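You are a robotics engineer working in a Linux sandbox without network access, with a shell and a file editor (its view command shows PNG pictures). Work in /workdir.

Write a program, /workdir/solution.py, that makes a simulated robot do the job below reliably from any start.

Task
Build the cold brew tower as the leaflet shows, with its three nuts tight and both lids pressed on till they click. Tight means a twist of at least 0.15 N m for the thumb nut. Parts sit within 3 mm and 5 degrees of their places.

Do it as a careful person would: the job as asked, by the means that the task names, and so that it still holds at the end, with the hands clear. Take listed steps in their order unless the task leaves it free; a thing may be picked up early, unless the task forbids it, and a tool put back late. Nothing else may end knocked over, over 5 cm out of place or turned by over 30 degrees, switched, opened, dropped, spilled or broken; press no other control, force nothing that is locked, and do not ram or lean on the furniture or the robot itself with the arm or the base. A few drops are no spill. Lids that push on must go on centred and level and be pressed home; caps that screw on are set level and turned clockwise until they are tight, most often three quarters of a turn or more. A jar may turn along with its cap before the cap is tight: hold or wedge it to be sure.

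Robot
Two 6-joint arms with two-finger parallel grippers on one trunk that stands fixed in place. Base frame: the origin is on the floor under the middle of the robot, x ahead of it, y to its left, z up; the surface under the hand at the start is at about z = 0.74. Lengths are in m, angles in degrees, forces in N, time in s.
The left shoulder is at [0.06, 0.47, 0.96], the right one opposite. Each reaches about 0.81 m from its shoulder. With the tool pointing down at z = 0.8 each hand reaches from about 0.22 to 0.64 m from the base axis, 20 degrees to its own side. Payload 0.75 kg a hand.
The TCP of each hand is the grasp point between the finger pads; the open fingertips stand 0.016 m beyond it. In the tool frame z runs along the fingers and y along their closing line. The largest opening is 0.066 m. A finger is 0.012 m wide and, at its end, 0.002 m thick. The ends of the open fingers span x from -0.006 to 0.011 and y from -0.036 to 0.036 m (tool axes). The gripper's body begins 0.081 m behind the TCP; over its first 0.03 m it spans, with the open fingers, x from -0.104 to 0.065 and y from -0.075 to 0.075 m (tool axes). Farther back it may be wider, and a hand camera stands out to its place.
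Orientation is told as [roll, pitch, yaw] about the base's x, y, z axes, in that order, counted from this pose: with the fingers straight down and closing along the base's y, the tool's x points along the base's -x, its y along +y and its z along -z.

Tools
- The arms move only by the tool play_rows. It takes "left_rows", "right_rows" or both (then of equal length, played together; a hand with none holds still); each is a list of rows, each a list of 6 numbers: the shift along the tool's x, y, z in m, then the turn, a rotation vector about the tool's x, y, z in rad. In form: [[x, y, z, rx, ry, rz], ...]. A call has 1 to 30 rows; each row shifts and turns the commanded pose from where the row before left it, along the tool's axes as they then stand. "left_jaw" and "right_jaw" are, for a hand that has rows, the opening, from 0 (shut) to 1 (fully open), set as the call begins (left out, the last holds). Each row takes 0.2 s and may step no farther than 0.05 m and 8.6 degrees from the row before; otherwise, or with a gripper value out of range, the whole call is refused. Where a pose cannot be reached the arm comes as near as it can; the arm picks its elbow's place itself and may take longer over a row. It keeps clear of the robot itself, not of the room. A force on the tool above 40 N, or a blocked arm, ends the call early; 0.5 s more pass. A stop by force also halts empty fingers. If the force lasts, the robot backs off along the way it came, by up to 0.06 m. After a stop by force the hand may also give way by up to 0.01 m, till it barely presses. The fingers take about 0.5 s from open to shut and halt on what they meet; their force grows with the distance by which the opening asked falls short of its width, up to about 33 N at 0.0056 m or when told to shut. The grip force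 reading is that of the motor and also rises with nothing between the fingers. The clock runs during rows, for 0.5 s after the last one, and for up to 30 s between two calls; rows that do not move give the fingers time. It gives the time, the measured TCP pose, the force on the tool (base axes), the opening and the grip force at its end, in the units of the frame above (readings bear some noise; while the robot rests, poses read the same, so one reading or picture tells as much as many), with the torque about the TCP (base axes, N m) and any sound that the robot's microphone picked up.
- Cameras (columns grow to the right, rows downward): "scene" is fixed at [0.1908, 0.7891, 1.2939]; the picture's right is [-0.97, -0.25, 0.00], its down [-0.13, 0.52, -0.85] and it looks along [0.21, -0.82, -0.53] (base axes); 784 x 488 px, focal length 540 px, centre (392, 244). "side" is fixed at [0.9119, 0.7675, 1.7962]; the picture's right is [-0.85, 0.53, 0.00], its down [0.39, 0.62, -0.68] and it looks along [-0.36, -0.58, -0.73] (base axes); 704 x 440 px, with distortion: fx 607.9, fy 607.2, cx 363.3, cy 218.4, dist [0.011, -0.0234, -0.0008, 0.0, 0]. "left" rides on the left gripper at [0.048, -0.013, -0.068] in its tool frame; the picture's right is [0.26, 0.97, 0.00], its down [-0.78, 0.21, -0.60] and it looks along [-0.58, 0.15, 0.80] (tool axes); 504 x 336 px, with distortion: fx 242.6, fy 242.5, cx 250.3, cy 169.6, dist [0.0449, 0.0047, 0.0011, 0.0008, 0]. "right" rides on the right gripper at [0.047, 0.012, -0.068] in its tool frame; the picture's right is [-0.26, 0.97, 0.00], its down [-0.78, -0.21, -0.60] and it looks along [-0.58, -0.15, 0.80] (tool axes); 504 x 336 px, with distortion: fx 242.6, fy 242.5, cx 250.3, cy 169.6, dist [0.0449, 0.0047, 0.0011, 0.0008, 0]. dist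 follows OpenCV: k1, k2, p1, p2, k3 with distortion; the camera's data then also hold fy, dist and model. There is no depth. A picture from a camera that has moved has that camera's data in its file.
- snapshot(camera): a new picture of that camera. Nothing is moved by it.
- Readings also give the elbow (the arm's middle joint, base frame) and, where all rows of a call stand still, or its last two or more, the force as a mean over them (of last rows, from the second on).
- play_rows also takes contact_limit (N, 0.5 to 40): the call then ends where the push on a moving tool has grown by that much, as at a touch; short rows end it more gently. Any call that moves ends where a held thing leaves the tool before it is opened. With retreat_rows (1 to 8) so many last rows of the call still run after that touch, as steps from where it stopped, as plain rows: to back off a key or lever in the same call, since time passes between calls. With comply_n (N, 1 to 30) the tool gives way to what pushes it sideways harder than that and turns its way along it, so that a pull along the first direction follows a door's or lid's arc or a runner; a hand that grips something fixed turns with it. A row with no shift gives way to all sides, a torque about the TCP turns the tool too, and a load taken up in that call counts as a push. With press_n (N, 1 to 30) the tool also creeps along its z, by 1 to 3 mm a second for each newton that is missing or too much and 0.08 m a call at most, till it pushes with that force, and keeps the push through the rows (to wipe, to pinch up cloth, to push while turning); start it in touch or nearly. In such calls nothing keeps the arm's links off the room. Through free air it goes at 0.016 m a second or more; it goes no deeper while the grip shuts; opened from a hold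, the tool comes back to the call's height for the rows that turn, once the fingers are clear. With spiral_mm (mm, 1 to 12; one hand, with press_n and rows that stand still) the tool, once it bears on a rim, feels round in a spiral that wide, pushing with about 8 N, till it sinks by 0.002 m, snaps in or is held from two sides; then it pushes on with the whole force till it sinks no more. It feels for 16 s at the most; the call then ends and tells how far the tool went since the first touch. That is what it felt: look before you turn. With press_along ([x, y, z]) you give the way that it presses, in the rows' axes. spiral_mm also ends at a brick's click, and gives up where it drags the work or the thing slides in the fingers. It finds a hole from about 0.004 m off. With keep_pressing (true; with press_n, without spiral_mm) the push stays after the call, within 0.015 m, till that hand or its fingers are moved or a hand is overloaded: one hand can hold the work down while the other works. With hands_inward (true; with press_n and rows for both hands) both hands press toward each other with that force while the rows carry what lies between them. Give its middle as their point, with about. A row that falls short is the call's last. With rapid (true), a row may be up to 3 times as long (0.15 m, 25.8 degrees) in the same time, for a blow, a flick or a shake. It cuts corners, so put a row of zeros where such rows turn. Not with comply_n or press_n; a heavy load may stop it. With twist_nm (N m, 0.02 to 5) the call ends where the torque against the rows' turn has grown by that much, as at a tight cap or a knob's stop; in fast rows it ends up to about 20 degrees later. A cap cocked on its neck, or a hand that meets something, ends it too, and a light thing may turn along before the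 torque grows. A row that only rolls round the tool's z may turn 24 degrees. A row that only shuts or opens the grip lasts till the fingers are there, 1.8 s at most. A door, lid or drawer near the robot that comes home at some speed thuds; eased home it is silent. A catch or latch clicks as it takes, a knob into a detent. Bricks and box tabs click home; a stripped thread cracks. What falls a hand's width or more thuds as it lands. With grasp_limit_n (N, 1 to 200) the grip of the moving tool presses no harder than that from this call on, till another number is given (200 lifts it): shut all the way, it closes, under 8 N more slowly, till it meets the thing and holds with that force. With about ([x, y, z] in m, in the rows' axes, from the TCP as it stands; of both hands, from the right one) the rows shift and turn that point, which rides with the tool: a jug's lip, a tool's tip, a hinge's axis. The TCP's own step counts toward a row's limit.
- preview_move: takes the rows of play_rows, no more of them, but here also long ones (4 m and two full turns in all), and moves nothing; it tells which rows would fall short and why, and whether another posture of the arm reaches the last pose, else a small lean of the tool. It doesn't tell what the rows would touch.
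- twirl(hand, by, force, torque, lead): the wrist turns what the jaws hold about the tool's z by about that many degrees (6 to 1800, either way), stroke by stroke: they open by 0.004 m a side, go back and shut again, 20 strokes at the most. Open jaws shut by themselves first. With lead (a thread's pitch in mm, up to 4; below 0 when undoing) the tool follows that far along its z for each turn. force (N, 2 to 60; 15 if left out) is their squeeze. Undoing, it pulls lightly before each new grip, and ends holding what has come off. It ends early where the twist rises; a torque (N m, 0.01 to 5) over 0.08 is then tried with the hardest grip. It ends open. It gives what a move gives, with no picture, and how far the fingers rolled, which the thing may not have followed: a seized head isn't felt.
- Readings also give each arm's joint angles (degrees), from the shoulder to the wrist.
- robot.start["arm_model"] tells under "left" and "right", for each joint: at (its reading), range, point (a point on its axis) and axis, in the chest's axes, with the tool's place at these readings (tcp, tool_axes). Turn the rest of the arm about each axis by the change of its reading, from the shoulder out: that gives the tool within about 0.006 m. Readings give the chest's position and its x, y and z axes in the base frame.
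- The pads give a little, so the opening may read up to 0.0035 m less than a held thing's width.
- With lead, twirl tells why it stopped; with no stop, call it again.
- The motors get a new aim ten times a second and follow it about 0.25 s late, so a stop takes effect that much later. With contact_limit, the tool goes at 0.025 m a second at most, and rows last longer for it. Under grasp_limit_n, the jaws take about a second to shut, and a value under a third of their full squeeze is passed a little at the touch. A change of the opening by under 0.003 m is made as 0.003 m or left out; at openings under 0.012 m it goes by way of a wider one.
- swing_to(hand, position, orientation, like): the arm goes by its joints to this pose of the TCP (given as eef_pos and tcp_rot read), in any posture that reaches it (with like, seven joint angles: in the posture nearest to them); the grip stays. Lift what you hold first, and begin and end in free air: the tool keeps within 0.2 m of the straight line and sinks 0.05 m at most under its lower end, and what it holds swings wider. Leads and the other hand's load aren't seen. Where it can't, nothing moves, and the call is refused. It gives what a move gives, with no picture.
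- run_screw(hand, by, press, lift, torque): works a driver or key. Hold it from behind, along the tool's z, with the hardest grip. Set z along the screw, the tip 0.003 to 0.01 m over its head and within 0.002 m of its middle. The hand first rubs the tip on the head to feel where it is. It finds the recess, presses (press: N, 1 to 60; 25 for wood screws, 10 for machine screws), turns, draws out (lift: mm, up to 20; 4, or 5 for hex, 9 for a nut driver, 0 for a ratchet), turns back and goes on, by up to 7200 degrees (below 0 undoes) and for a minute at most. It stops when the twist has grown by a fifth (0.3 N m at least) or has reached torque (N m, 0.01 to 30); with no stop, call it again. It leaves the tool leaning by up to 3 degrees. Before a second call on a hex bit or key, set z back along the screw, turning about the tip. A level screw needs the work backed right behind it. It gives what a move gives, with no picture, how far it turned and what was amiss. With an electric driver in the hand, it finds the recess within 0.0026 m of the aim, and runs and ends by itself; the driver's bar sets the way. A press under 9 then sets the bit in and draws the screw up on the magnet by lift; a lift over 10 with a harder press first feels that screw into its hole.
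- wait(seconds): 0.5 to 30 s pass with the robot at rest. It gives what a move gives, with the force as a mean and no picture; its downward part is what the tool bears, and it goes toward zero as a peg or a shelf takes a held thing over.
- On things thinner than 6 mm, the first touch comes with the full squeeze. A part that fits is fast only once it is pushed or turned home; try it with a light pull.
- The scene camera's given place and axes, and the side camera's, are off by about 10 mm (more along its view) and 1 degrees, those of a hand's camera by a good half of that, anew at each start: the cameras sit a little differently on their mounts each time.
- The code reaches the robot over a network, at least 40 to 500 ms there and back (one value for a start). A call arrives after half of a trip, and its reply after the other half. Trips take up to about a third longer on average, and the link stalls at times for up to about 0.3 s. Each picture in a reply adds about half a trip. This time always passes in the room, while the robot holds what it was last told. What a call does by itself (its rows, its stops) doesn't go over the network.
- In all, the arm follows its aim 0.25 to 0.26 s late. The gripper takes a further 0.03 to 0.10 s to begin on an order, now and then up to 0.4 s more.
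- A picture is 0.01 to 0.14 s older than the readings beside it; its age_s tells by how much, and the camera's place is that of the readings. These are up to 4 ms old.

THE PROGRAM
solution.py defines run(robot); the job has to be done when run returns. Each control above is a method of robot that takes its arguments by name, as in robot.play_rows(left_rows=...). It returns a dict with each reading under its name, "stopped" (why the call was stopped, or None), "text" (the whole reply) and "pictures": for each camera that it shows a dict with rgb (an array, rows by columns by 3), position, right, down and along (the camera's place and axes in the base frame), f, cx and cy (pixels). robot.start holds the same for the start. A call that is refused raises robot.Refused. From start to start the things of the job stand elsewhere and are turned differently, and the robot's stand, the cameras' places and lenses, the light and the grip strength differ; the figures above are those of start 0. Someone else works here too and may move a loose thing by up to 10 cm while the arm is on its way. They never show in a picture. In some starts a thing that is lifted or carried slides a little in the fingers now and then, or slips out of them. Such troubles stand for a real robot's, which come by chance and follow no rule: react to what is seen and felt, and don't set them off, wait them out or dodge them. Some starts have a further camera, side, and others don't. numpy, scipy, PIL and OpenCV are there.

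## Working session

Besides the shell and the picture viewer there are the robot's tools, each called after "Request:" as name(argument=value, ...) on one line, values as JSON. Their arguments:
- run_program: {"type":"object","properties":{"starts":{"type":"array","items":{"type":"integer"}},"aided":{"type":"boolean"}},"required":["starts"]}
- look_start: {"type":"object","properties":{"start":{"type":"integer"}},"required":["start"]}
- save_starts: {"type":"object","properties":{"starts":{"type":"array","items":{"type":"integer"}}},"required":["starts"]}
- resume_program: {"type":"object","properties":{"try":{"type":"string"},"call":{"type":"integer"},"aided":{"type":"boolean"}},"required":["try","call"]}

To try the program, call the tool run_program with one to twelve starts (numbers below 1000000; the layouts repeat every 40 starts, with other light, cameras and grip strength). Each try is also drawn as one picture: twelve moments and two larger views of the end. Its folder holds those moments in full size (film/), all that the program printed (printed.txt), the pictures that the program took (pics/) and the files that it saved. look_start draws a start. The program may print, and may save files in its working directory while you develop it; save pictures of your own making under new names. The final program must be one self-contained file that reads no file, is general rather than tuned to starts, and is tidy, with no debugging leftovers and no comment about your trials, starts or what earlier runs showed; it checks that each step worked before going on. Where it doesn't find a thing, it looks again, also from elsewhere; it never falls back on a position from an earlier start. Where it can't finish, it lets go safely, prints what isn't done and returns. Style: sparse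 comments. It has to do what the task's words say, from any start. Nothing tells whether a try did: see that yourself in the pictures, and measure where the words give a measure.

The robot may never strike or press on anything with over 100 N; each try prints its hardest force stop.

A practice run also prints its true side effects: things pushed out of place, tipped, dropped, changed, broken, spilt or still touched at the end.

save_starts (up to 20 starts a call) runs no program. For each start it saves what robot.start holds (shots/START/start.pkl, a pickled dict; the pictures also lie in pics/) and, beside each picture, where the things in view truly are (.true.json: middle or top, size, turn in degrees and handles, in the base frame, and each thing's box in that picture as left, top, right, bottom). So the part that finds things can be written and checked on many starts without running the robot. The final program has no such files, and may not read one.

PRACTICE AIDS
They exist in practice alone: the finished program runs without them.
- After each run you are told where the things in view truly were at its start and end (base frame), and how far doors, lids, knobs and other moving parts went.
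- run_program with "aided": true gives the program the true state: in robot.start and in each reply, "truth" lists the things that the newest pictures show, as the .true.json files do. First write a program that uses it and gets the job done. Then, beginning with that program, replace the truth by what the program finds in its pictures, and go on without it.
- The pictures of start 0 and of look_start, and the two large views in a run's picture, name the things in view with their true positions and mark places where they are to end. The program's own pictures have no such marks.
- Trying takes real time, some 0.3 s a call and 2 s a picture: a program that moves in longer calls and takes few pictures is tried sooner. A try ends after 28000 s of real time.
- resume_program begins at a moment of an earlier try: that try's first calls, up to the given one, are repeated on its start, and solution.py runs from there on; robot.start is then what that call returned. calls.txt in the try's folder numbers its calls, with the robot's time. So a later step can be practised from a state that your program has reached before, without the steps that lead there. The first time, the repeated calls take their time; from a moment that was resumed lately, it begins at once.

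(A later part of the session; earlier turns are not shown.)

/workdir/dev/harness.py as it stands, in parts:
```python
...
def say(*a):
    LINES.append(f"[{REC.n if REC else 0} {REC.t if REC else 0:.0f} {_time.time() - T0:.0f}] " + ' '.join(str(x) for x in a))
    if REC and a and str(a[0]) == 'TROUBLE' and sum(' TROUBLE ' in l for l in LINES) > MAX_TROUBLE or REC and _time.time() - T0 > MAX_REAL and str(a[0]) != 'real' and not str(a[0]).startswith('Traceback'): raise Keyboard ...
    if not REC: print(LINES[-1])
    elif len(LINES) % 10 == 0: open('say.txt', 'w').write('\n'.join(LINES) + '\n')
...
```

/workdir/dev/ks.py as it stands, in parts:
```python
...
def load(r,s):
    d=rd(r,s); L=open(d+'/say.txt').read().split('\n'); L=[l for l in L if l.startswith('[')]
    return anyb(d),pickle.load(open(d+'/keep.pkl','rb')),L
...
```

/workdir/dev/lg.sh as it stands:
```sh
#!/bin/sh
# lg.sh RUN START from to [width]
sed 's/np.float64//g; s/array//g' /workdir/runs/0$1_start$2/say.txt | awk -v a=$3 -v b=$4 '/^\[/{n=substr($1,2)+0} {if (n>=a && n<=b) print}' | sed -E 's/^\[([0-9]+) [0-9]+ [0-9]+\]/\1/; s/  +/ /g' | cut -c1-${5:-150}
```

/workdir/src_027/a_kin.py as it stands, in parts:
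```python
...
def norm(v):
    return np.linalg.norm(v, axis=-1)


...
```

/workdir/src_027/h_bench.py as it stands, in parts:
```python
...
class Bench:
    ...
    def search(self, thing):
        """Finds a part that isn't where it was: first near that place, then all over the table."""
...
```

```bash
cd /workdir; grep -a -A26 "TROUBLE Traceback" runs/027_start67/say.txt | grep -av "^\s*\^" | cut -c1-170 | head -30; grep -a -A26 "TROUBLE Traceback" runs/027_start68/say.txt | grep -av "^\s*\^" | cut -c1-170 | head -26; dev/lg.sh 27 68 1020 1100 200
```

```text
[1470 2735 3383] TROUBLE Traceback (most recent call last):
  File "solution.py", line 2364, in persist
    return action(*arguments)
  File "solution.py", line 2134, in add
    arm = self.fetch(step.name, self.target(step))
  File "solution.py", line 1788, in fetch
    say('plan', name, arm.hand, round(mark, 2), grip and (round(grip.aside, 4), round(np.degrees(np.arccos(-way.tool[2, 2]))), np.degrees(way.path[-1]).round()))  #D
                                                                                ~~~~~^^^^^^^^^^^^^^^^^^^^^^^^^^^^^^^^^^^^^^^^
ValueError: cannot convert float NaN to integer

[1479 2763 3402] tower 0.73 [0.73 0.73] [913. 925.] [ 0.17 -1.53  0.68] [-0.02  0.03  0.41] 0.11 arms [ 0.55 -0.59  0.9 ]
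[1479 2763 3403] tower 0.74 [0.74 0.74] [913. 926.] [-0.01 -0.02  0.37] [-0.01  0.02 -0.03] 0.12 arms [ 0.55 -0.59  1.2 ]
[1479 2763 3404] tower 0.73 [0.73 0.74] [914. 927.] [ 0.   -0.02  0.21] [-0.02  0.02 -0.06] 0.14 arms [ 0.54 -0.6   1.37]
[1487 2783 3417] inspect nut 0.85 [ 0.07  0.78 -0.58] [465.78 201.97 744.95]
[1487 2783 3419] plan nut left 1.25 (0.0, 0, array([-33.,  42.,  84.,   0.,  54., -63.]))
[1491 2793 3425] last look 0.86 104.0 0.83 [-0.24 -0.12  0.27]
[1495 2799 3428] reach [-0.9   1.04 -0.23] [0.6 0.4 0.8]
[1496 2800 3429] reach [-1.    1.04 -0.42] [-4.3  1.9  1. ]
[1497 2801 3430] reach [-0.11  0.55  0.5 ] [-3.9  1.9  1.3]
[1498 2803 3431] grip 23.8 [0.06 0.4  0.51]
[1500 2805 3434] in hand 2 [0.81 0.94] 0.99 [62.] pad [ 0.72  1.42 -1.28] foot [ 0.58  1.12 -1.28] [ 0.95  1.3  -0.01] 23.8 arms [0. 0. 0.]
[1500 2805 3434] bring 1.27 [[-61.0, 32.0, 51.0, -0.0, 96.0, 33.0], [-61.0, 31.0, 58.0, -0.0, 90.0, 33.0]]
[1503 2812 3442] in hand 1 [0.96] 0.98 [67.] pad [-0.02 -0.17  0.01] foot [ 0.13 -0.05  0.02] [-0.15 -0.9   0.02] 23.8 arms [0. 0. 0.]
[1505 2816 3446] viewpoints 88 doubt 0.351 best 0.351
[1518 2854 3493] in hand 7 [0.74 0.71 0.66 0.69 0.63 0.34 0.68] 0.65 [67. 56. 59.] pad [ 0.07 -0.1   0.25] foot [-0.33 -0.39  0.24] [0.29 2.48 0.1 ] 23.8 arms [-2.48  0.6
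[1518 2854 3493] gauge 123/187 30/44 545/942 [0.25 0.72 0.63] tower [ 0.58  3.35 -1.07] [-0.05 -0.02  0.12] local [-0.42  0.2   0.53] foot [ 0.02 -0.03  0.08]
[1518 2854 3493] off [-1.69 -4.96 20.2 ] 2.3 1.26
[1030 2048 2564] TROUBLE Traceback (most recent call last):
  File "solution.py", line 2364, in persist
    return action(*arguments)
  File "solution.py", line 2134, in add
    arm = self.fetch(step.name, self.target(step))
  File "solution.py", line 1788, in fetch
    say('plan', name, arm.hand, round(mark, 2), grip and (round(grip.aside, 4), round(np.degrees(np.arccos(-way.tool[2, 2]))), np.degrees(way.path[-1]).round()))  #D
                                                                                ~~~~~^^^^^^^^^^^^^^^^^^^^^^^^^^^^^^^^^^^^^^^^
ValueError: cannot convert float NaN to integer

[1039 2077 2583] tower 0.82 [0.81 0.83] [929. 837.] [ 0.3  -0.22 -0.07] [-0.07  0.04 -0.49] 0.17 arms [-0.87 -0.38  0.82]
[1039 2077 2584] tower 0.82 [0.81 0.83] [929. 836.] [ 0.   -0.01 -0.04] [-0.05  0.03 -0.01] 0.2 arms [-0.87 -0.39  0.79]
[1039 2077 2585] tower 0.82 [0.81 0.83] [929. 836.] [-0.   -0.01 -0.03] [-0.03  0.02 -0.01] 0.23 arms [-0.87 -0.4   0.77]
[1047 2097 2598] inspect nut 0.6 [ 1.09  2.33 -3.15] [468.76 282.47 742.39]
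[1047 2097 2600] TROUBLE Traceback (most recent call last):
  File "solution.py", line 2364, in persist
    return action(*arguments)
  File "solution.py", line 2134, in add
    arm = self.fetch(step.name, self.target(step))
  File "solution.py", line 1788, in fetch
    say('plan', name, arm.hand, round(mark, 2), grip and (round(grip.aside, 4), round(np.degrees(np.arccos(-way.tool[2, 2]))), np.degrees(way.path[-1]).round()))  #D
                                                                                ~~~~~^^^^^^^^^^^^^^^^^^^^^^^^^^^^^^^^^^^^^^^^
ValueError: cannot convert float NaN to integer

[1057 2128 2622] tower 0.81 [0.8  0.81] [925. 905.] [-0.16 -0.37  0.03] [-0.03  0.01 -0.07] 0.26 arms [-1.12 -0.71  0.63]
[1057 2128 2623] tower 0.81 [0.8  0.81] [925. 905.] [-0.01 -0.01  0.02] [-0.02  0.01 -0.01] 0.28 arms [-1.12 -0.72  0.64]
1024 tower 0.74 [0.67 0.81] [153. 157.] [-0.17 1.22 -0.65] [ 0.04 0.01 -0.13] 0.14 arms [-0.04 -0.14 0.37]
1024 CHECK nut 1.07 [ 0.54 -0.56 -0.15] [ 0.6 -0.27]
1024 CHECKPOINT 14
1024 ===== nut
1030 inspect nut 1.09 [-1.04 -0.06 1.04] [467.68 280.15 745.54]
1030 TROUBLE Traceback (most recent call last):
 File "solution.py", line 2364, in persist
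 return action(*arguments)
 File "solution.py", line 2134, in add
 arm = self.fetch(step.name, self.target(step))
 File "solution.py", line 1788, in fetch
 say('plan', name, arm.hand, round(mark, 2), grip and (round(grip.aside, 4), round(np.degrees(np.arccos(-way.tool[2, 2]))), np.degrees(way.path[-1]).round())) #D
 ~~~~~^^^^^^^^^^^^^^^^^^^^^^^^^^^^^^^^^^^^^^^^
ValueError: cannot convert float NaN to integer

1039 tower 0.82 [0.81 0.83] [929. 837.] [ 0.3 -0.22 -0.07] [-0.07 0.04 -0.49] 0.17 arms [-0.87 -0.38 0.82]
1039 tower 0.82 [0.81 0.83] [929. 836.] [ 0. -0.01 -0.04] [-0.05 0.03 -0.01] 0.2 arms [-0.87 -0.39 0.79]
1039 tower 0.82 [0.81 0.83] [929. 836.] [-0. -0.01 -0.03] [-0.03 0.02 -0.01] 0.23 arms [-0.87 -0.4 0.77]
1047 inspect nut 0.6 [ 1.09 2.33 -3.15] [468.76 282.47 742.39]
1047 TROUBLE Traceback (most recent call last):
 File "solution.py", line 2364, in persist
 return action(*arguments)
 File "solution.py", line 2134, in add
 arm = self.fetch(step.name, self.target(step))
 File "solution.py", line 1788, in fetch
 say('plan', name, arm.hand, round(mark, 2), grip and (round(grip.aside, 4), round(np.degrees(np.arccos(-way.tool[2, 2]))), np.degrees(way.path[-1]).round())) #D
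 ~~~~~^^^^^^^^^^^^^^^^^^^^^^^^^^^^^^^^^^^^^^^^
ValueError: cannot convert float NaN to integer

1057 tower 0.81 [0.8 0.81] [925. 905.] [-0.16 -0.37 0.03] [-0.03 0.01 -0.07] 0.26 arms [-1.12 -0.71 0.63]
1057 tower 0.81 [0.8 0.81] [925. 905.] [-0.01 -0.01 0.02] [-0.02 0.01 -0.01] 0.28 arms [-1.12 -0.72 0.64]
1057 tower 0.81 [0.8 0.81] [925. 905.] [-0. -0. 0.01] [-0.01 0.01 -0.01] 0.29 arms [-1.12 -0.72 0.65]
1065 inspect nut 0.71 [-1.54 -2.93 3.19] [467.22 279.55 745.58]
1065 TROUBLE Traceback (most recent call last):
 File "solution.py", line 2364, in persist
 return action(*arguments)
 File "solution.py", line 2134, in add
 arm = self.fetch(step.name, self.target(step))
 File "solution.py", line 1788, in fetch
 say('plan', name, arm.hand, round(mark, 2), grip and (round(grip.aside, 4), round(np.degrees(np.arccos(-way.tool[2, 2]))), np.degrees(way.path[-1]).round())) #D
 ~~~~~^^^^^^^^^^^^^^^^^^^^^^^^^^^^^^^^^^^^^^^^
ValueError: cannot convert float NaN to integer

1074 tower 0.81 [0.79 0.84] [927. 753.] [ 0.09 0.57 -0.01] [ 0. -0. 0.16] 0.29 arms [-1.01 -0.35 0.5 ]
1074 tower 0.81 [0.79 0.85] [927. 753.] [ 0. 0. -0.] [ 0. -0. -0.] 0.28 arms [-1.01 -0.34 0.49]
1074 tower 0.81 [0.79 0.84] [927. 753.] [ 0. -0. -0.] [ 0. 0. -0.] 0.28 arms [-1.01 -0.33 0.49]
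1082 inspect nut 0.74 [ 0.78 -2.02 2.63] [468. 277.52 748.21]
1082 plan nut left 1.25 (0.0, 0, ([-25., 37., 95., 0., 49., -67.]))
1086 last look 0.92 96.0 0.67 [-1.3 1.8 -0.8]
1088 reach [-0.41 0.53 -0.29] [ 1.2 -0.6 1.5]
1089 grip 23.7 [-0.99 0.64 -0.9 ]
1091 in hand 1 [1.11] 1.13 [94.] pad [-0.51 0.18 -0.25] foot [-0.46 0.27 -0.23] [-0.22 -0.67 -0.02] 23.7 arms [0. 0. 0.]
1091 bring 1.16 [[-61.0, 33.0, 49.0, 0.0, 99.0, 51.0], [-61.0, 32.0, 56.0, 0.0, 92.0, 51.0]]
1094 in hand 1 [0.97] 0.99 [95.] pad [0.05 0.01 0.14] foot [0.09 0.04 0.14] [ 0.01 -0.27 0.01] 23.7 arms [0. 0. 0.]
1096 viewpoints 69 doubt 0.453 best 0.453
```

```bash
cd /workdir; dev/lg.sh 27 63 300 420 260; echo; dev/lg.sh 27 63 745 800 200
```

```text
303 probed [ 3.15 0.86 10.07] [ 0.34 1.83 -2.6 ] [-1. -1.3 3.6]
309 in hand 7 [0.91 0.89 0.85 0.84 0.55 0.44 0.83] 0.81 [530. 275. 350.] pad [-0.23 -0.34 -0.05] foot [-0.57 -0.33 -0.04] [-0.04 0.35 0.16] 48.7 arms [-2.61 0.57 0.85]
309 gauge 550/1103 209/432 1024/1523 [0.49 0.76 0.65] tower [-0.39 -1.07 0.78] [-0.02 0.03 -0.06] local [ 0.11 0.25 -0.58] foot [-0.24 0.06 -0.06]
309 in? [ 3.24 -3.64 0.71]
310 lower -2 [-0.13 0.1 1.73] [1.4 1.2 1.5]
318 tower 0.7 [0.76 0.65] [649. 673.] [2.29 0.79 0.06] [-0.05 0.04 -0.01] 0.18 arms [ 0.45 -0.61 -0.44]
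318 CHECK beaker 0.97 [-0.43 0.04 -0.19] [0.7 1.32]
318 CHECKPOINT 2
318 ===== brown lid
325 inspect brown lid 1.24 [0.36 0.23 0.81] [ 314.43 -329.48 744.88]
325 plan brown lid right 0.58 (0.0155, 11, ([ 32., 21., 126., -12., 42., 144.]))
330 last look 0.95 148.0 1.24 [-0.03 -0.05 -0.06]
335 reach [-0.48 -0.84 0.84] [0. 0.4 2. ]
336 grip 18.6 [-1.59 -1.78 -0.38]
338 in hand 1 [1.03] 1.06 [108.] pad [-0.92 -2.15 -0.18] foot [-0.71 -2.14 -0.34] [-0.68 0.47 -0.25] 18.3 arms [0. 0. 0.]
338 bring 0.4 [[59.0, 26.0, 62.0, 1.0, 80.0, -7.0], [59.0, 34.0, 82.0, 1.0, 52.0, -7.0]]
340 viewpoints 65 doubt 0.214 best 0.179
347 in hand 7 [0.76 0.75 0.73 0.55 0.49 0.54 0.53] 0.72 [91. 98. 89.] pad [-0.44 -0.4 -1.25] foot [-0.96 -0.57 -0.87] [ 1.39 -0.97 -0.08] 18.3 arms [ 1.83 -0.79 0.11]
347 gauge 193/298 26/68 398/489 [0.81 0.77 0.86] tower [-0.85 -0.24 0.48] [ 0.02 -0.03 -0.05] local [0.39 0.25 0.11] foot [-0.08 -0.06 -0.12]
349 viewpoints 68 doubt 0.107 best 0.107
361 in hand 7 [0.82 0.51 0.77 0.54 0.47 0.48 0.57] 0.77 [ 86. 79. 106.] pad [-0.15 -0.05 -0.18] foot [-0.06 -0.22 -0.26] [-0.34 -0.5 0.14] 18.3 arms [ 0.48 -1.68 -0.4 ]
361 gauge 217/300 239/570 633/931 [0.54 0.76 0.71] tower [-0.28 0.62 -1.52] [ 0.05 -0.02 0.47] local [-0.55 -0.72 -0.23] foot [0.34 0.1 0.37]
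361 off [-0.41 -1.01 18.63] 0.8 0.51
365 probed [ 0.2 0.02 12.5 ] [-0.48 -0.07 -7.91] [-0.8 -0.3 2.3]
367 TROUBLE Trouble('no free way for the left arm')
369 ODD play_rows {'stopped': 'stopped in row 17 (right hand): the force on the tool passed its limit at 40 N (the readings are from after the stop) (hand on the other arm); the commanded pose is now the measured one', 'stopped in row 17 (right hand)': 'the fo
369 TROUBLE Halted('stopped in row 17 (right hand): the force on the tool passed its limit at 40 N (the readings are from after the stop) (hand on the other arm); the commanded pose is now the measured one')
381 tower 0.76 [0.78 0.73] [485. 268.] [1.13 0.58 0.51] [-0.02 0.01 -0.38] 0.19 arms [ 0.61 0.2 -0.82]
381 tower 0.78 [0.81 0.73] [487. 268.] [0.01 0.15 0.42] [-0.01 0.01 -0.02] 0.19 arms [ 0.62 0.35 -0.51]
381 tower 0.78 [0.81 0.74] [487. 268.] [0. 0.03 0.26] [-0. 0. -0.] 0.19 arms [ 0.62 0.4 -0.33]
381 bring 0.52 [[59.0, 28.0, 59.0, 1.0, 83.0, -5.0], [59.0, 35.0, 80.0, 1.0, 54.0, -6.0]]
382 viewpoints 68 doubt 0.19 best 0.181
392 in hand 7 [0.81 0.6 0.54 0.59 0.41 0.47 0.53] 0.82 [ 83. 90. 104.] pad [-0.13 -0.14 -0.39] foot [-0.05 0.12 -0.42] [-0. 0.43 0.48] 18.0 arms [ 5.01 -0.33 -2.68]
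392 gauge 215/301 19/73 233/418 [0.32 0.66 0.69] tower [-1.67 0.86 -3.23] [ 0.01 -0.06 0.55] local [0.49 0.14 0.07] foot [ 0.1 -0.01 0.26]
394 viewpoints 67 doubt 0.107 best 0.105
404 in hand 7 [0.77 0.44 0.78 0.74 0.53 0.51 0.47] 0.77 [ 92. 126. 145.] pad [-0.18 -0.12 -0.66] foot [-0.4 -0.27 -0.5 ] [ 0.49 -0.38 -0.33] 18.0 arms [ 1.06 -1.08 -0.8 ]
404 gauge 237/340 231/637 819/1140 [0.56 0.75 0.79] tower [ 0.55 -0.49 1.36] [ 0.02 0.02 -0.46] local [-0.37 -0.13 0.1 ] foot [ 0.03 0. -0.07]
404 off [-1.41 0.37 14.41] 0.3 0.63
411 probed [-0.15 -0.98 10.56] [-0.59 -0.72 -6.58] [0.5 0.4 2.2]
420 in hand 7 [0.62 0.71 0.83 0.61 0.61 0.56 0.62] 0.84 [ 91. 126. 106.] pad [-0.07 0.11 -0.35] foot [-0.2 -0.2 -0.27] [ 0.16 -0.73 -0.31] 18.0 arms [ 0.81 -1.32 -0.85]
420 gauge 252/329 211/550 797/1107 [0.56 0.77 0.78] tower [0.45 0.07 0.08] [-0.03 0.03 -0.01] local [-0.9 -0.74 0.6 ] foot [ 0.01 -0. -0.04]
420 in? [ 0.55 -8.85 0.71]

749 in hand 1 [1.03] 0.96 [402. 276. 272.] pad [-0.21 -0.21 0.11] foot [ 0.11 -0.29 0.12] [ 0.37 -0.33 0.2 ] 45.3 arms [-0.35 2.28 1.34]
749 gauge 485/948 116/133 289/368 [0. 0.74 0.83] tower [-1.42 0.36 -0.59] [-0.03 0. 0.04] local [-0.03 0.04 -0. ] foot [ 0.01 0.1 -0.01]
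751 viewpoints 91 doubt 0.069 best 0.068
763 in hand 1 [1.03] 0.9 [289. 207. 253.] pad [ 0. -0.01 -0.05] foot [ 0.06 0.21 -0.04] [0.22 0.06 0.3 ] 45.3 arms [0.71 0.63 1.44]
763 gauge 384/750 257/358 682/946 [0.62 0.81 0.67] tower [ 0.33 -0.5 -0.07] [ 0.02 0.01 -0.15] local [-0.04 0.02 -0. ] foot [ 0.09 -0.12 0.04]
763 off [ 1.16 -1.35 26.4 ] 0.7 1.29
770 probed [ 2.12 1.36 25.88] [-1.01 -0.37 -6.33] [0.3 0.4 1.6]
772 TROUBLE Trouble('no free way for the left arm')
784 tower 0.65 [0.83 0.41] [630. 507.] [ 1.03 -0.11 -0.13] [-0.04 -0.03 0.22] 0.15 arms [ 0.17 0.99 -0.97]
784 tower 0.65 [0.84 0.43] [630. 507.] [ 0.02 0.03 -0.09] [-0.03 -0.02 0.01] 0.11 arms [ 0.17 0.79 -0.79]
784 tower 0.65 [0.84 0.42] [630. 507.] [ 0.01 -0.02 -0.04] [-0.02 -0.01 -0.01] 0.09 arms [ 0.18 0.88 -0.92]
784 bring 1.3 [[50.0, 3.0, 118.0, -57.0, -25.0, 49.0], [50.0, 23.0, 125.0, -30.0, -46.0, 16.0]]
788 viewpoints 110 doubt 0.076 best 0.074
794 in hand 1 [0.98] 1.0 [394. 282. 247.] pad [-0.22 0.4 -0.36] foot [ 1.79 -0.6 -0.29] [ 0.04 -2.27 0.13] 45.0 arms [-0.22 1.92 0.99]
794 gauge 468/927 76/82 251/312 [0. 0.84 0.77] tower [-0.71 -0.4 -0.23] [-0.02 0.05 0.01] local [-0.21 -0.04 0.06] foot [ 0. -0.09 0.01]
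796 viewpoints 94 doubt 0.071 best 0.068
```

```bash
cd /workdir; cat dev/tr.py; python3 - <<'E'
import pickle,numpy as np
np.set_printoptions(precision=3,suppress=True,linewidth=200)
for n,name,kw,o in pickle.load(open('/workdir/runs/027_start63/calls.pkl','rb')):
    if 355<=n<=372 and name!='snapshot':
        print(n,name,[k for k in kw if 'rows' in k or k=='hand'],kw.get('hand',''),'L',np.array(o['left_eef_pos']),np.delete(o['left_joint angles'],2).round(),'R',np.array(o['right_eef_pos']),np.delete(o['right_joint angles'],2).round(),o['left_wrist_force'],o['right_wrist_force'])
E
```

```text
# tr.py RUN:START a b [names]: calls with forces and truth of named things
from lib import *
from kv import rd
d=rd(*sys.argv[1].split(':')); C=pickle.load(open(d+'/calls.pkl','rb'))
a,b=int(sys.argv[2]),int(sys.argv[3]); names=sys.argv[4:]
last={}
for n,name,kw,o in C:
    if a<=n<=b:
        s=f"{n} {o.get('time',0):.0f} {name[:5]} "
        if name=='play_rows':
            h='left' if 'left_rows' in kw else 'right'
            s+=f"{h[0]} r{len(kw[h+'_rows'])} j{kw.get(h+'_jaw','')!s:.4} pos {np.array(o[h+'_eef_pos'])*1000} q {np.delete(o[h+'_joint angles'],2).round()} F {o[h+'_wrist_force']} w {o[h+'_grip_width']} {str(o['stopped'] or '')[:60]}"
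        if name=='snapshot': s+=kw['camera']
        for t in o.get('truth') or []:
            if any(x in t['name'] for x in names):
                p=np.array(t['centre'])*1000
                if all(norm(p-x)>0.4 for x in last.setdefault(t['name'],[])[-30:]): s+=f"\n      {t['name']} {p} yaw {t['yaw']} tilt {t['tilt']}"; last[t['name']].append(p)
        print(s)
355 play_rows ['left_rows']  L [0.202 0.477 1.719] [-34. -18.  33.  59.  25.  34.] R [ 0.318 -0.015  0.867] [ 58.  33.  80.   6.  58. -12.] [0.5, -1.1, 0.0] [-0.5, -1.3, 1.0]
356 play_rows ['left_rows']  L [0.444 0.523 1.562] [-11. -14.  63.  31.  11.  26.] R [ 0.319 -0.015  0.867] [ 58.  33.  80.   6.  57. -12.] [1.8, 1.1, 3.5] [-1.1, -1.8, 0.2]
357 swing_to ['hand'] left L [0.552 0.361 1.32 ] [ 13. -10.  95.   6.  -3.  16.] R [ 0.319 -0.015  0.867] [ 58.  33.  80.   6.  57. -12.] [0.7, -0.5, 2.3] [0.3, -0.8, 0.8]
358 play_rows ['left_rows']  L [0.289 0.136 0.936] [ 48.  -3. 143. -42. -25.   8.] R [ 0.318 -0.015  0.867] [ 58.  33.  80.   6.  57. -12.] [0.3, 0.2, 2.6] [-0.6, -0.9, 0.6]
359 play_rows ['left_rows']  L [0.298 0.04  0.85 ] [ 56.  27. 129. -18. -46.  11.] R [ 0.318 -0.015  0.867] [ 58.  33.  80.   6.  57. -12.] [-1.6, 3.6, 1.6] [-0.8, -1.1, -0.1]
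362 play_rows ['right_rows']  L [0.299 0.04  0.85 ] [ 56.  27. 129. -18. -46.  11.] R [ 0.321 -0.015  0.861] [ 59.  33.  80.   5.  56. -11.] [-1.6, 2.6, 1.7] [0.6, 0.1, 1.4]
363 play_rows ['right_rows']  L [0.299 0.04  0.85 ] [ 56.  27. 129. -18. -46.  11.] R [ 0.32  -0.015  0.859] [ 59.  33.  81.   5.  56. -12.] [-1.2, 2.8, 2.2] [3.7, 5.9, -1.7]
364 play_rows ['right_rows']  L [0.299 0.039 0.85 ] [ 56.  27. 129. -18. -46.  11.] R [ 0.32  -0.014  0.86 ] [ 59.  33.  80.   5.  56. -11.] [-1.9, 2.6, 1.9] [-0.7, -2.8, -1.3]
365 play_rows ['right_rows']  L [0.299 0.039 0.85 ] [ 56.  27. 129. -18. -46.  11.] R [ 0.319 -0.014  0.848] [ 59.  34.  81.   5.  54. -12.] [-2.3, 1.5, 1.8] [-0.8, -0.3, 2.3]
366 wait []  L [0.299 0.039 0.85 ] [ 56.  27. 129. -18. -46.  11.] R [ 0.319 -0.014  0.848] [ 59.  34.  81.   5.  54. -12.] [-0.5, 1.2, 2.4] [-0.3, -0.7, 3.9]
368 play_rows ['left_rows']  L [0.304 0.05  0.959] [ 56.   6. 127. -33. -20.  31.] R [ 0.329 -0.011  0.862] [ 58.  33.  81.   5.  53. -12.] [1.3, 3.0, -17.8] [1.0, -2.9, 12.1]
369 play_rows ['right_rows']  L [0.316 0.036 1.061] [ 55.  -0. 123. -31. -24.  31.] R [ 0.339 -0.03   0.967] [ 57.  30.  65.   3.  79. -11.] [-0.3, -0.6, 0.5] [1.8, 2.6, 1.3]
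370 play_rows ['right_rows']  L [0.318 0.037 1.085] [ 54.  -2. 122. -30. -25.  32.] R [ 0.34  -0.035  0.995] [ 57.  32.  56.   2.  89. -12.] [-0.9, 4.6, 13.6] [-7.1, -14.0, -17.5]
371 play_rows ['left_rows']  L [0.397 0.167 1.028] [ 41.  -8. 130. -21.  -7.  73.] R [ 0.342 -0.028  1.013] [ 56.  31.  54.   2.  89. -11.] [2.8, -4.2, 0.1] [1.9, 3.4, 1.7]
372 swing_to ['hand'] left L [0.385 0.198 0.967] [ 40.  -7. 133.  -4.   1.  62.] R [ 0.342 -0.028  1.013] [ 57.  31.  54.   2.  89. -11.] [-0.1, -0.8, 1.6] [1.9, 3.0, 0.6]
```

```bash
cd /workdir; dev/lg.sh 27 65 110 520 150 | grep -v "^[0-9]* tower" | head -70
```

```text
116 stock 2.0 doubt [] wanted ['sleeve'] found [('sleeve', [608.0, 404.0, 738.0])]
116 CHECKPOINT 0
116 ===== coaster
121 inspect base 1.08 [-1.6 -0.08 1.17] [506.54 29.43 736.58]
121 stand [506.54 29.43 736.58] 28.7 to [360. -20. 735.41]
121 slide [(1.17), (1.18)]
130 post left 5.8
137 post right 5.8
153 inspect base 0.53 [-2.92 6.99 -1.08] [357.08 -13.01 735.5 ]
169 stock 0.16 doubt ['base'] wanted ['base'] found [('base', [334.0, -19.0, 736.0])]
174 inspect base 1.04 [-1.47 0.32 0.42] [332.2 -19.06 736.66]
174 stand [332.2 -19.06 736.66] -30.2 to [332.2 -19.06 736.66]
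174 slide [(1.18), (1.13)]
181 post left 5.8
189 post right 5.4
204 inspect base 1.01 [-1.25 -1.17 2.08] [330.94 -20.23 738.74]
204 stand [330.94 -20.23 738.74] -14.2 to [330.94 -20.23 738.74]
204 slide [(1.18), (1.17)]
211 post left 5.4
219 post right 5.4
235 inspect base 0.99 [-0.56 -0.08 0.73] [330.38 -20.31 739.47]
235 stand [330.38 -20.31 739.47] -11.8 to [330.38 -20.31 739.47]
235 slide [(1.18), (1.17)]
242 post left 5.8
250 post right 5.4
266 inspect base 0.92 [-2.14 -0.46 -1.76] [328.24 -20.77 737.71]
266 stand [328.24 -20.77 737.71] -9.5 to [328.24 -20.77 737.71]
266 slide [(1.18), (1.17)]
273 post left 5.8
280 post right 5.8
285 TROUBLE Trouble("the base doesn't go where it is wanted")
301 inspect base 1.07 [-0.98 -1.28 -0.88] [327.26 -22.06 736.84]
306 inspect base 1.04 [-0.23 0.24 -0.38] [327.03 -21.81 736.46]
306 stand [327.03 -21.81 736.46] -9.0 to [327.03 -21.81 736.46]
306 slide [(1.18), (1.17)]
314 post left 5.8
322 post right 5.8
338 inspect base 0.99 [ 0.03 -0.28 -0.65] [327.06 -22.09 735.81]
338 stand [327.06 -22.09 735.81] -9.5 to [327.06 -22.09 735.81]
338 slide [(1.18), (1.17)]
345 post left 5.8
352 post right 5.8
367 inspect base 1.14 [1.89 0.06 1.04] [328.94 -22.03 736.85]
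367 stand [328.94 -22.03 736.85] -9.3 to [328.94 -22.03 736.85]
367 slide [(1.18), (1.17)]
374 post left 5.8
382 post right 5.8
397 inspect base 1.01 [ 0.14 -0.08 2.5 ] [329.08 -22.11 739.35]
397 stand [329.08 -22.11 739.35] -9.6 to [329.08 -22.11 739.35]
397 slide [(1.18), (1.17)]
404 post left 5.8
412 post right 5.8
428 inspect base 0.99 [-2.05 -0.19 -2.74] [327.03 -22.3 736.61]
428 stand [327.03 -22.3 736.61] -8.3 to [327.03 -22.3 736.61]
428 slide [(1.18), (1.17)]
435 post left 5.8
443 post right 5.8
448 TROUBLE Trouble("the base doesn't go where it is wanted")
464 inspect base 1.0 [ 0.42 -0.06 -0.7 ] [327.45 -22.36 735.91]
469 inspect base 1.0 [ 0.52 -0.35 3.74] [327.97 -22.71 739.65]
469 stand [327.97 -22.71 739.65] -8.6 to [327.97 -22.71 739.65]
469 slide [(1.18), (1.17)]
476 post left 5.8
481 post right 5.8
496 inspect base 0.99 [-0.02 0.04 0.07] [327.94 -22.67 739.72]
496 stand [327.94 -22.67 739.72] -8.4 to [327.94 -22.67 739.72]
496 slide [(1.18), (1.17)]
503 post left 5.8
511 post right 5.8
```

```bash
cd /workdir; dev/lg.sh 27 66 262 296 200; echo ...;  dev/lg.sh 27 66 525 640 260; cd dev; python3 tr.py 27:66 284 293
```

```text
263 reach [-0.64 0.18 -0.45] [1.1 0.3 1.8]
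264 grip 18.5 [-1.05 0.08 -0.71]
266 in hand 1 [0.95] 0.98 [118.] pad [-1.25 0.11 -0.47] foot [-1.31 -0.01 -0.58] [-0.46 0.21 -0.09] 18.4 arms [0. 0. 0.]
266 bring 0.39 [[48.0, 31.0, 54.0, 9.0, 102.0, -130.0], [48.0, 37.0, 76.0, 9.0, 74.0, -135.0]]
268 viewpoints 85 doubt 0.111 best 0.111
274 in hand 7 [0.75 0.72 0.76 0.76 0.66 0.46 0.7 ] 0.71 [117. 110. 128.] pad [ 0.2 0.22 -0.66] foot [-0.05 0.73 -0.44] [ 0.68 -1.02 -0.73] 18.4 arms [1.25 0.47 0.79]
274 gauge 235/344 15/52 298/395 [0.74 0.76 0.76] tower [0.26 0.56 1.63] [-0.04 0.03 0.04] local [-0.34 0.33 0.08] foot [ 0.04 -0.37 0.12]
276 viewpoints 78 doubt 0.12 best 0.096
285 in hand 7 [0.86 0.83 0.79 0.8 0.45 0.52 0.77] 0.81 [117. 126. 118.] pad [ 0.02 -0.18 0.2 ] foot [-0.12 -0.09 0.18] [-0.17 0. -0.61] 18.2 arms [ 2.64 -1.47 0.67]
285 gauge 274/377 212/574 806/1126 [0.25 0.79 0.81] tower [ 2.53 1.08 -1.15] [-0. 0. -0.3] local [-0.2 0.81 -0.69] foot [-0.02 -0.04 0.01]
285 off [-5.79 -4.87 19.86] 0.6 0.39
292 ODD play_rows {'stopped': 'stopped in row 4 (right hand): the arm was blocked; the commanded pose is now the measured one', 'the right wrist leant on something, up to 14 N': '', 'stopped in row 4 
292 TROUBLE Halted('stopped in row 4 (right hand): the arm was blocked; the commanded pose is now the measured one')
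...
525 lower 137 [0.93 0.65 0.31] [ 0.4 -1.2 1.7]
526 lower 102 [-0.4 -0.06 -0.72] [ 0.4 -1. 1.5]
527 lower 68 [-0.07 -0.42 0.78] [ 0.8 -0.3 2.4]
528 lower 33 [ 0.17 -0.26 0.28] [-0.2 -0.9 2. ]
529 lower -2 [0.91 0.3 1.02] [-1.8 8. 2.8]
537 tower 0.68 [0.69 0.66] [604. 546.] [0.02 0.6 0.63] [ 0.03 -0.01 -0.02] 0.09 arms [-0.1 -0.66 -0.07]
537 CHECK sleeve 1.23 [-0.08 -0.21 0.38] [ 0.24 -0.35]
537 CHECKPOINT 6
537 ===== shelf
542 inspect shelf 1.22 [0.42 0.35 0.14] [396.28 103.39 755.75]
542 plan shelf left 0.97 (-0.042, 40, ([-32., 41., 98., -52., 55., 127.]))
547 last look 0.61 88.0 1.12 [ 0.01 -0.02 0.01]
550 reach [1.12 0.44 0.31] [-3.5 2.6 2.6]
551 reach [-0.35 -0.6 -0.1 ] [-3.5 3. 1.8]
552 grip 51.9 [-0.14 -1.1 0.1 ]
554 in hand 1 [0.93] 0.95 [88.] pad [-0.48 0.43 -1.08] foot [-0.65 0.27 -1.51] [ 0.58 -0.63 -0.2 ] 51.9 arms [0. 0. 0.]
554 bring 1.06 [[-51.0, 38.0, 52.0, -38.0, 79.0, 78.0], [-51.0, 44.0, 67.0, -43.0, 63.0, 92.0]]
555 ODD play_rows {'stopped': 'stopped in row 8 (left hand): the held thing left the tool; the commanded pose is now the measured one', 'stopped in row 8 (left hand)': 'the held thing left the tool; the commanded pose is now the measured one'}
555 DROPPED shelf [ 330.38 55.35 1050.07] 0.0 stopped in row 8 (left hand): the held thing left the tool; the commanded pose is now the measured one
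555 TROUBLE Halted('the shelf has slipped from the fingers')
564 tower 0.73 [0.69 0.76] [569. 586.] [-0.29 0.25 0.09] [ 0.01 -0.02 0.25] 0.09 arms [ 0.32 0.75 -1.02]
564 tower 0.73 [0.7 0.76] [569. 586.] [-0. -0.01 0.04] [ 0.01 -0.01 0. ] 0.1 arms [ 0.32 0.74 -0.99]
564 tower 0.73 [0.69 0.76] [569. 586.] [0.01 0.02 0.03] [ 0.01 -0.01 -0. ] 0.1 arms [ 0.32 0.76 -0.96]
579 stock 0.16 doubt ['shelf'] wanted ['shelf'] found []
597 stock 0.25 doubt ['shelf'] wanted ['shelf'] found []
631 stock 2.0 doubt ['shelf'] wanted ['shelf'] found []
631 TROUBLE Trouble('the shelf is nowhere to be seen')
637 tower 0.73 [0.68 0.78] [543. 561.] [0.53 0.29 0.01] [-0.02 -0.02 -0.03] 0.08 arms [ 0.29 0.61 -0.77]
637 tower 0.73 [0.67 0.78] [544. 561.] [ 0.01 -0.01 0.01] [-0.02 -0.01 -0.01] 0.06 arms [ 0.29 0.62 -0.77]
637 tower 0.73 [0.68 0.78] [543. 561.] [ 0. -0. 0.01] [-0.02 -0.01 0.01] 0.05 arms [ 0.3 0.62 -0.77]
284 0 snaps left
285 0 snaps right
286 584 play_ r r2 j pos [363.1 -94.2 858.9] q [  48.   37.   75.    9.   76. -135.] F [-6.0, -5.4, -0.2] w 0.0182 
287 584 play_ r r2 j pos [363.2 -94.  857. ] q [  48.   37.   75.    9.   75. -136.] F [0.9, 1.2, 1.7] w 0.0182 
288 586 play_ r r2 j pos [362.7 -95.  857.7] q [  48.   37.   75.    9.   76. -135.] F [-5.6, -6.6, 0.0] w 0.0182 
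289 587 play_ r r2 j pos [364.2 -93.8 858.2] q [  48.   37.   75.    9.   76. -136.] F [-1.2, -0.6, -1.0] w 0.0182 
290 588 play_ r r2 j pos [362.8 -95.4 858. ] q [  48.   37.   75.    9.   76. -135.] F [2.8, 3.8, -0.1] w 0.0182 
291 589 play_ r r2 j pos [363.2 -95.  857.9] q [  48.   37.   75.    9.   76. -136.] F [-0.4, 0.2, -0.4] w 0.0182 
292 590 play_ r r5 j pos [365.1 -94.  851.8] q [  48.   37.   75.    9.   74. -135.] F [2.4, 1.9, -0.4] w 0.0182 stopped in row 4 (right hand): the arm was blocked; the comm
293 594 play_ l r16 j pos [326.5  -6.9 999.9] q [  50.   15.  100. -114.  -35.  100.] F [0.2, 0.7, -2.8] w 0.0655 
```

```bash
cd /workdir; grep -a "DROPPED\|slipped" runs/02[1-7]_start*/say.txt | cut -c1-170; python3 - <<'E'
import pickle,numpy as np
np.set_printoptions(precision=3,suppress=True,linewidth=200)
for s,a,b in ((66,552,556),(68,872,877)):
  for n,name,kw,o in pickle.load(open(f'/workdir/runs/027_start{s}/calls.pkl','rb')):
    if a<=n<=b and name!='snapshot':
        print(n,o['time'],name,len(kw.get('left_rows',[])),'L',np.array(o['left_eef_pos']),np.delete(o['left_joint angles'],2).round(),o['left_wrist_force'],o['left_grip_width'],o['left_grip_force'],o.get('heard'),o.get('stopped'))
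E
dev/lg.sh 27 68 860 930 200 | grep -v "^[0-9]* tower"; cd dev; python3 tr.py 27:65 137 146 base
```

```text
runs/024_start56/say.txt:[479 922 965] DROPPED brown lid [ 422.7  -343.26  769.21] 0.0 stopped in row 4 (right hand): the held thing left the tool; the commanded pose is 
runs/024_start56/say.txt:[479 922 965] TROUBLE Halted('the brown lid has slipped from the fingers')
runs/024_start56/say.txt:[891 1651 1763] DROPPED shelf [338.07 -13.48 984.63] 0.0 stopped in row 5 (left hand): the held thing left the tool; the commanded pose is now th
runs/024_start56/say.txt:[891 1651 1763] TROUBLE Halted('the shelf has slipped from the fingers')
runs/024_start59/say.txt:[767 1626 1696] DROPPED shelf [460.95  71.63 806.6 ] 0.0 stopped in row 8 (left hand): the held thing left the tool; the commanded pose is now th
runs/024_start59/say.txt:[767 1626 1696] TROUBLE Halted('the shelf has slipped from the fingers')
runs/024_start59/say.txt:sol.Halted: the shelf has slipped from the fingers
runs/024_start61/say.txt:[498 1121 1110] DROPPED shelf [348.56 162.73 799.05] 0.0 stopped in row 5 (left hand): the held thing left the tool; the commanded pose is now th
runs/024_start61/say.txt:[498 1121 1110] TROUBLE Halted('the shelf has slipped from the fingers')
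runs/024_start61/say.txt:[537 1208 1184] DROPPED shelf [340.72 163.93 825.66] 0.0 stopped in row 10 (left hand): the held thing left the tool; the commanded pose is now t
runs/024_start61/say.txt:[537 1208 1184] TROUBLE Halted('the shelf has slipped from the fingers')
runs/024_start61/say.txt:[579 1303 1272] DROPPED shelf [ 312.89   43.63 1263.58] 0.0 stopped in row 27 (left hand): the held thing left the tool; the commanded pose is no
runs/024_start61/say.txt:[579 1303 1272] TROUBLE Halted('the shelf has slipped from the fingers')
runs/027_start66/say.txt:[555 1127 1265] DROPPED shelf [ 330.38   55.35 1050.07] 0.0 stopped in row 8 (left hand): the held thing left the tool; the commanded pose is now
runs/027_start66/say.txt:[555 1127 1265] TROUBLE Halted('the shelf has slipped from the fingers')
runs/027_start68/say.txt:[876 1752 2066] DROPPED shelf [341.99 340.41 816.27] 0.0 stopped in row 7 (left hand): the held thing left the tool; the commanded pose is now th
runs/027_start68/say.txt:[876 1752 2066] TROUBLE Halted('the shelf has slipped from the fingers')
552 1121.2 play_rows 1 L [0.362 0.128 0.765] [  33.   41.   98.   51.   53. -126.] [-2.0, 1.6, 2.5] 0.0519 32.5 None None
553 1123.9 play_rows 10 L [0.362 0.127 0.834] [  33.   32.   99.   47.   59. -118.] [-0.5, 0.6, -3.0] 0.0519 32.9 None None
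555 1126.7 play_rows 18 L [0.3   0.078 1.062] [ 42.  12.  84.  43.  80. -88.] [0.3, 0.2, -2.6] 0.0 24.9 None stopped in row 8 (left hand): the held thing left the tool; the commanded pose is now the measured one
556 1127.8 play_rows 1 L [0.3   0.078 1.062] [ 42.  12.  84.  43.  80. -88.] [0.1, -0.2, 0.1] 0.016 0.0 None None
872 1745.3 play_rows 5 L [0.388 0.356 0.769] [ 20.  24. 120.  -4.  38. 142.] [-5.2, 1.5, 0.9] 0.0655 0.1 None None
873 1746.4 play_rows 2 L [0.388 0.356 0.769] [ 20.  24. 120.  -4.  38. 142.] [3.4, -1.1, -2.4] 0.0655 0.1 None None
874 1747.5 play_rows 2 L [0.386 0.356 0.768] [ 20.  24. 120.  -3.  38. 142.] [3.3, -2.1, -3.8] 0.0655 0.1 None None
875 1749.0 play_rows 1 L [0.385 0.357 0.768] [ 20.  24. 120.  -3.  38. 142.] [2.9, -1.4, -0.3] 0.051 30.1 None None
876 1751.5 play_rows 10 L [0.384 0.356 0.829] [ 20.  15. 119.  -2.  49. 141.] [1.6, -0.6, -0.5] 0.0 22.4 None stopped in row 7 (left hand): the held thing left the tool; the commanded pose is now the measured one
877 1752.6 play_rows 1 L [0.384 0.357 0.829] [ 20.  15. 119.  -3.  49. 141.] [-0.8, 0.2, -0.1] 0.016 0.0 None None
864 inspect shelf 0.98 [ 0.32 -0.2 0.53] [344.21 340.43 755.5 ]
864 plan shelf left 1.35 (-0.042, 5, ([ -20., 24., 120., 5., 40., -144.]))
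869 last look 0.8 128.0 1.04 [-0.99 -0.08 0.11]
872 reach [1.58 0.11 0.24] [-5.2 1.5 0.9]
873 reach [1.4 0.11 0.15] [ 3.4 -1.1 -2.4]
874 reach [-0.23 -0.65 -0.89] [ 3.3 -2.1 -3.8]
875 grip 51.0 [-1.45 0.14 -0.7 ]
876 ODD play_rows {'stopped': 'stopped in row 7 (left hand): the held thing left the tool; the commanded pose is now the measured one', 'stopped in row 7 (left hand)': 'the held thing left the tool; t
876 DROPPED shelf [341.99 340.41 816.27] 0.0 stopped in row 7 (left hand): the held thing left the tool; the commanded pose is now the measured one
876 TROUBLE Halted('the shelf has slipped from the fingers')
901 stock 0.16 doubt ['shelf'] wanted ['shelf'] found [('shelf', [346.0, 342.0, 755.0])]
905 inspect shelf 0.99 [ 0.02 -0.55 0.3 ] [345.98 341.76 755.44]
905 plan shelf left 1.35 (-0.042, 5, ([ -20., 24., 120., 5., 40., -143.]))
909 last look 0.82 130.0 0.96 [-0.06 0.21 0.06]
913 reach [-0.6 0.05 -0.2 ] [ 0. -0.1 0.5]
914 grip 51.0 [-0.18 0.47 -0.51]
916 in hand 1 [0.94] 0.97 [96.] pad [ 0. 0.09 -0.31] foot [ 0.5 -0.83 0. ] [-0.54 -0.09 -1.35] 51.0 arms [0. 0. 0.]
916 bring 1.34 [[-62.0, 36.0, 48.0, -4.0, 94.0, 58.0], [-62.0, 35.0, 55.0, -4.0, 88.0, 58.0]]
920 in hand 1 [0.92] 0.94 [98.] pad [-0.06 -0.52 0.36] foot [-0.37 0.07 0.11] [0.41 0.22 0.85] 51.0 arms [0. 0. 0.]
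922 viewpoints 84 doubt 0.148 best 0.148
929 in hand 1 [0.97] 0.89 [ 98. 210. 211.] pad [ 0.07 -0.18 0.24] foot [ 0.05 -0.13 0.15] [0.13 0.07 0.07] 51.0 arms [-2.68 2.39 0.74]
929 gauge 460/518 50/68 212/303 [0.45 0.71 0.77] tower [-0.79 -1.56 0.37] [ 0.02 0.01 -0.07] local [ 0.17 -0.24 0.22] foot [ 0.09 -0.09 0.08]
929 off [ 0.31 4.27 27.75] 0.6 1.35
137 292 play_ r r1 j0.0 pos [514.9 -46.  812.8] q [ 35.  51.  94. -38. -48.  25.] F [-6.1, -6.0, 5.0] w 0.0058 
      tower base [513.  28. 858.] yaw 58.0 tilt 0
138 298 play_ l r26 j pos [349.   38.2 815.7] q [ 53.  36. 122. -12. -46.   4.] F [3.7, -4.7, -0.4] w 0.0058 
      tower base [369. -21. 858.] yaw 30.0 tilt 1
139 300 play_ l r1 j0.39 pos [347.8  39.7 812.8] q [ 53.  36. 122. -12. -46.   4.] F [2.7, -3.0, -4.8] w 0.0256 
      tower base [369. -22. 858.] yaw 30.0 tilt 0
140 302 play_ l r8 j pos [329.4  81.4 833.8] q [ 51.  28. 133. -13. -49.   4.] F [1.6, -3.1, -4.4] w 0.0256 
      tower base [369. -23. 858.] yaw 29.0 tilt 0
141 303 play_ r r1 j0.39 pos [344.4 -88.  811.1] q [ 48.  40. 131. -13. -68.   4.] F [2.1, 1.4, -2.5] w 0.0256 
142 306 play_ r r8 j pos [ 322.3 -132.4  822.7] q [ 45.  36. 142. -15. -74.   2.] F [0.7, 1.4, -4.4] w 0.0256 
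143 308 play_ l r10 j pos [468.9 213.9 892.3] q [ 32.  13. 125.  -8.  -9.   2.] F [-0.2, 1.3, -3.8] w 0.0256 
144 309 swing 
145 313 play_ l r15 j pos [ 340.5  521.7 1106.4] q [-13. -23. 105.   4.  84.  -2.] F [-0.2, 0.1, -2.8] w 0.0256 
146 314 play_ r r1 j1.0 pos [ 322.4 -133.   824. ] q [ 45.  35. 142. -15. -74.   2.] F [0.4, 2.3, -3.3] w 0.0656 
```

View /workdir/runs/027_start66/film.png

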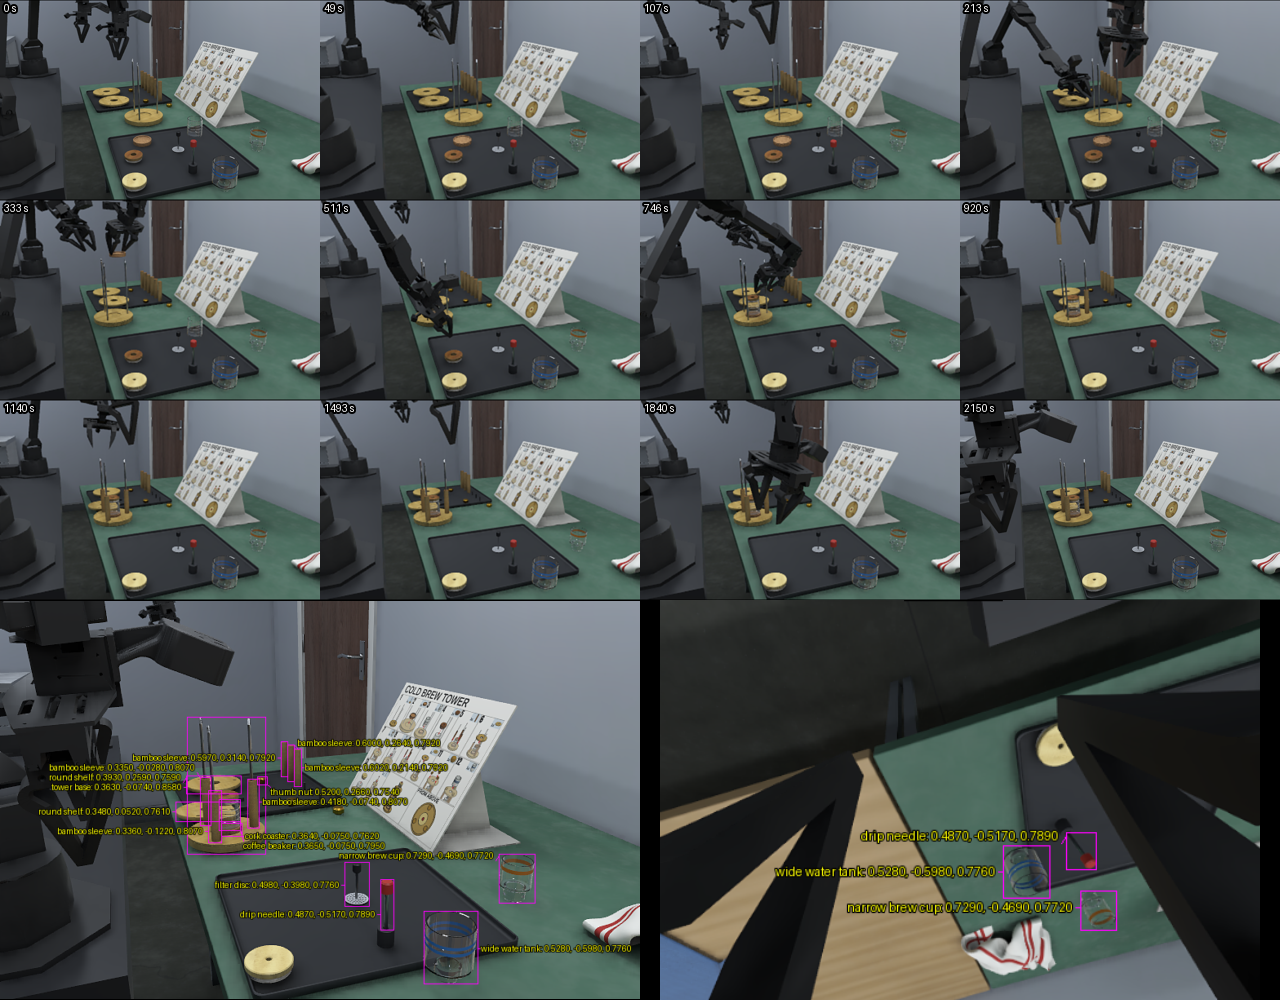

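```bash
cd /workdir; cat > dev/slips.py <<'E'
import re,glob,sys,numpy as np
for d in sorted(glob.glob('/workdir/runs/02[47]_start*')+[g for r in sys.argv[1:] for g in glob.glob(f'/workdir/runs/0{r}_start*')]):
    out=[];part=''
    for l in open(d+'/say.txt'):
        m=re.match(r'\[(\d+) \d+ \d+\] (.*)',l)
        if not m: continue
        t=m[2]
        if t.startswith('====='): part=t[6:];first=True
        if t.startswith('grip'): first=True
        if t.startswith('DROPPED'): out.append(f'{m[1]}:{part}:DROP')
        if t.startswith('in hand'):
            g=re.search(r'\] ([\d.]+) \[.*pad \[(.*?)\] foot \[(.*?)\] \[(.*?)\]',t)
            pad,rot=(np.array(g[k].split(),float) for k in (2,4))
            if abs(pad[2])>2.5 or np.linalg.norm(pad[:2])>3.2 or np.linalg.norm(rot)>6: out.append(f"{m[1]}:{part}{'*' if first else ''}:{pad.round().astype(int).tolist()}{rot.round().astype(int).tolist()}".replace(', ',','))
            first=False
    print(d[-11:],' '.join(out))
E
python3 dev/slips.py
```

```text
Traceback (most recent call last):
  File "/workdir/dev/slips.py", line 13, in <module>
    pad,rot=(np.array(g[k].split(),float) for k in (2,4))
    ^^^^^^^
  File "/workdir/dev/slips.py", line 13, in <genexpr>
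    pad,rot=(np.array(g[k].split(),float) for k in (2,4))
                      ~^^^
TypeError: 'NoneType' object is not subscriptable
```

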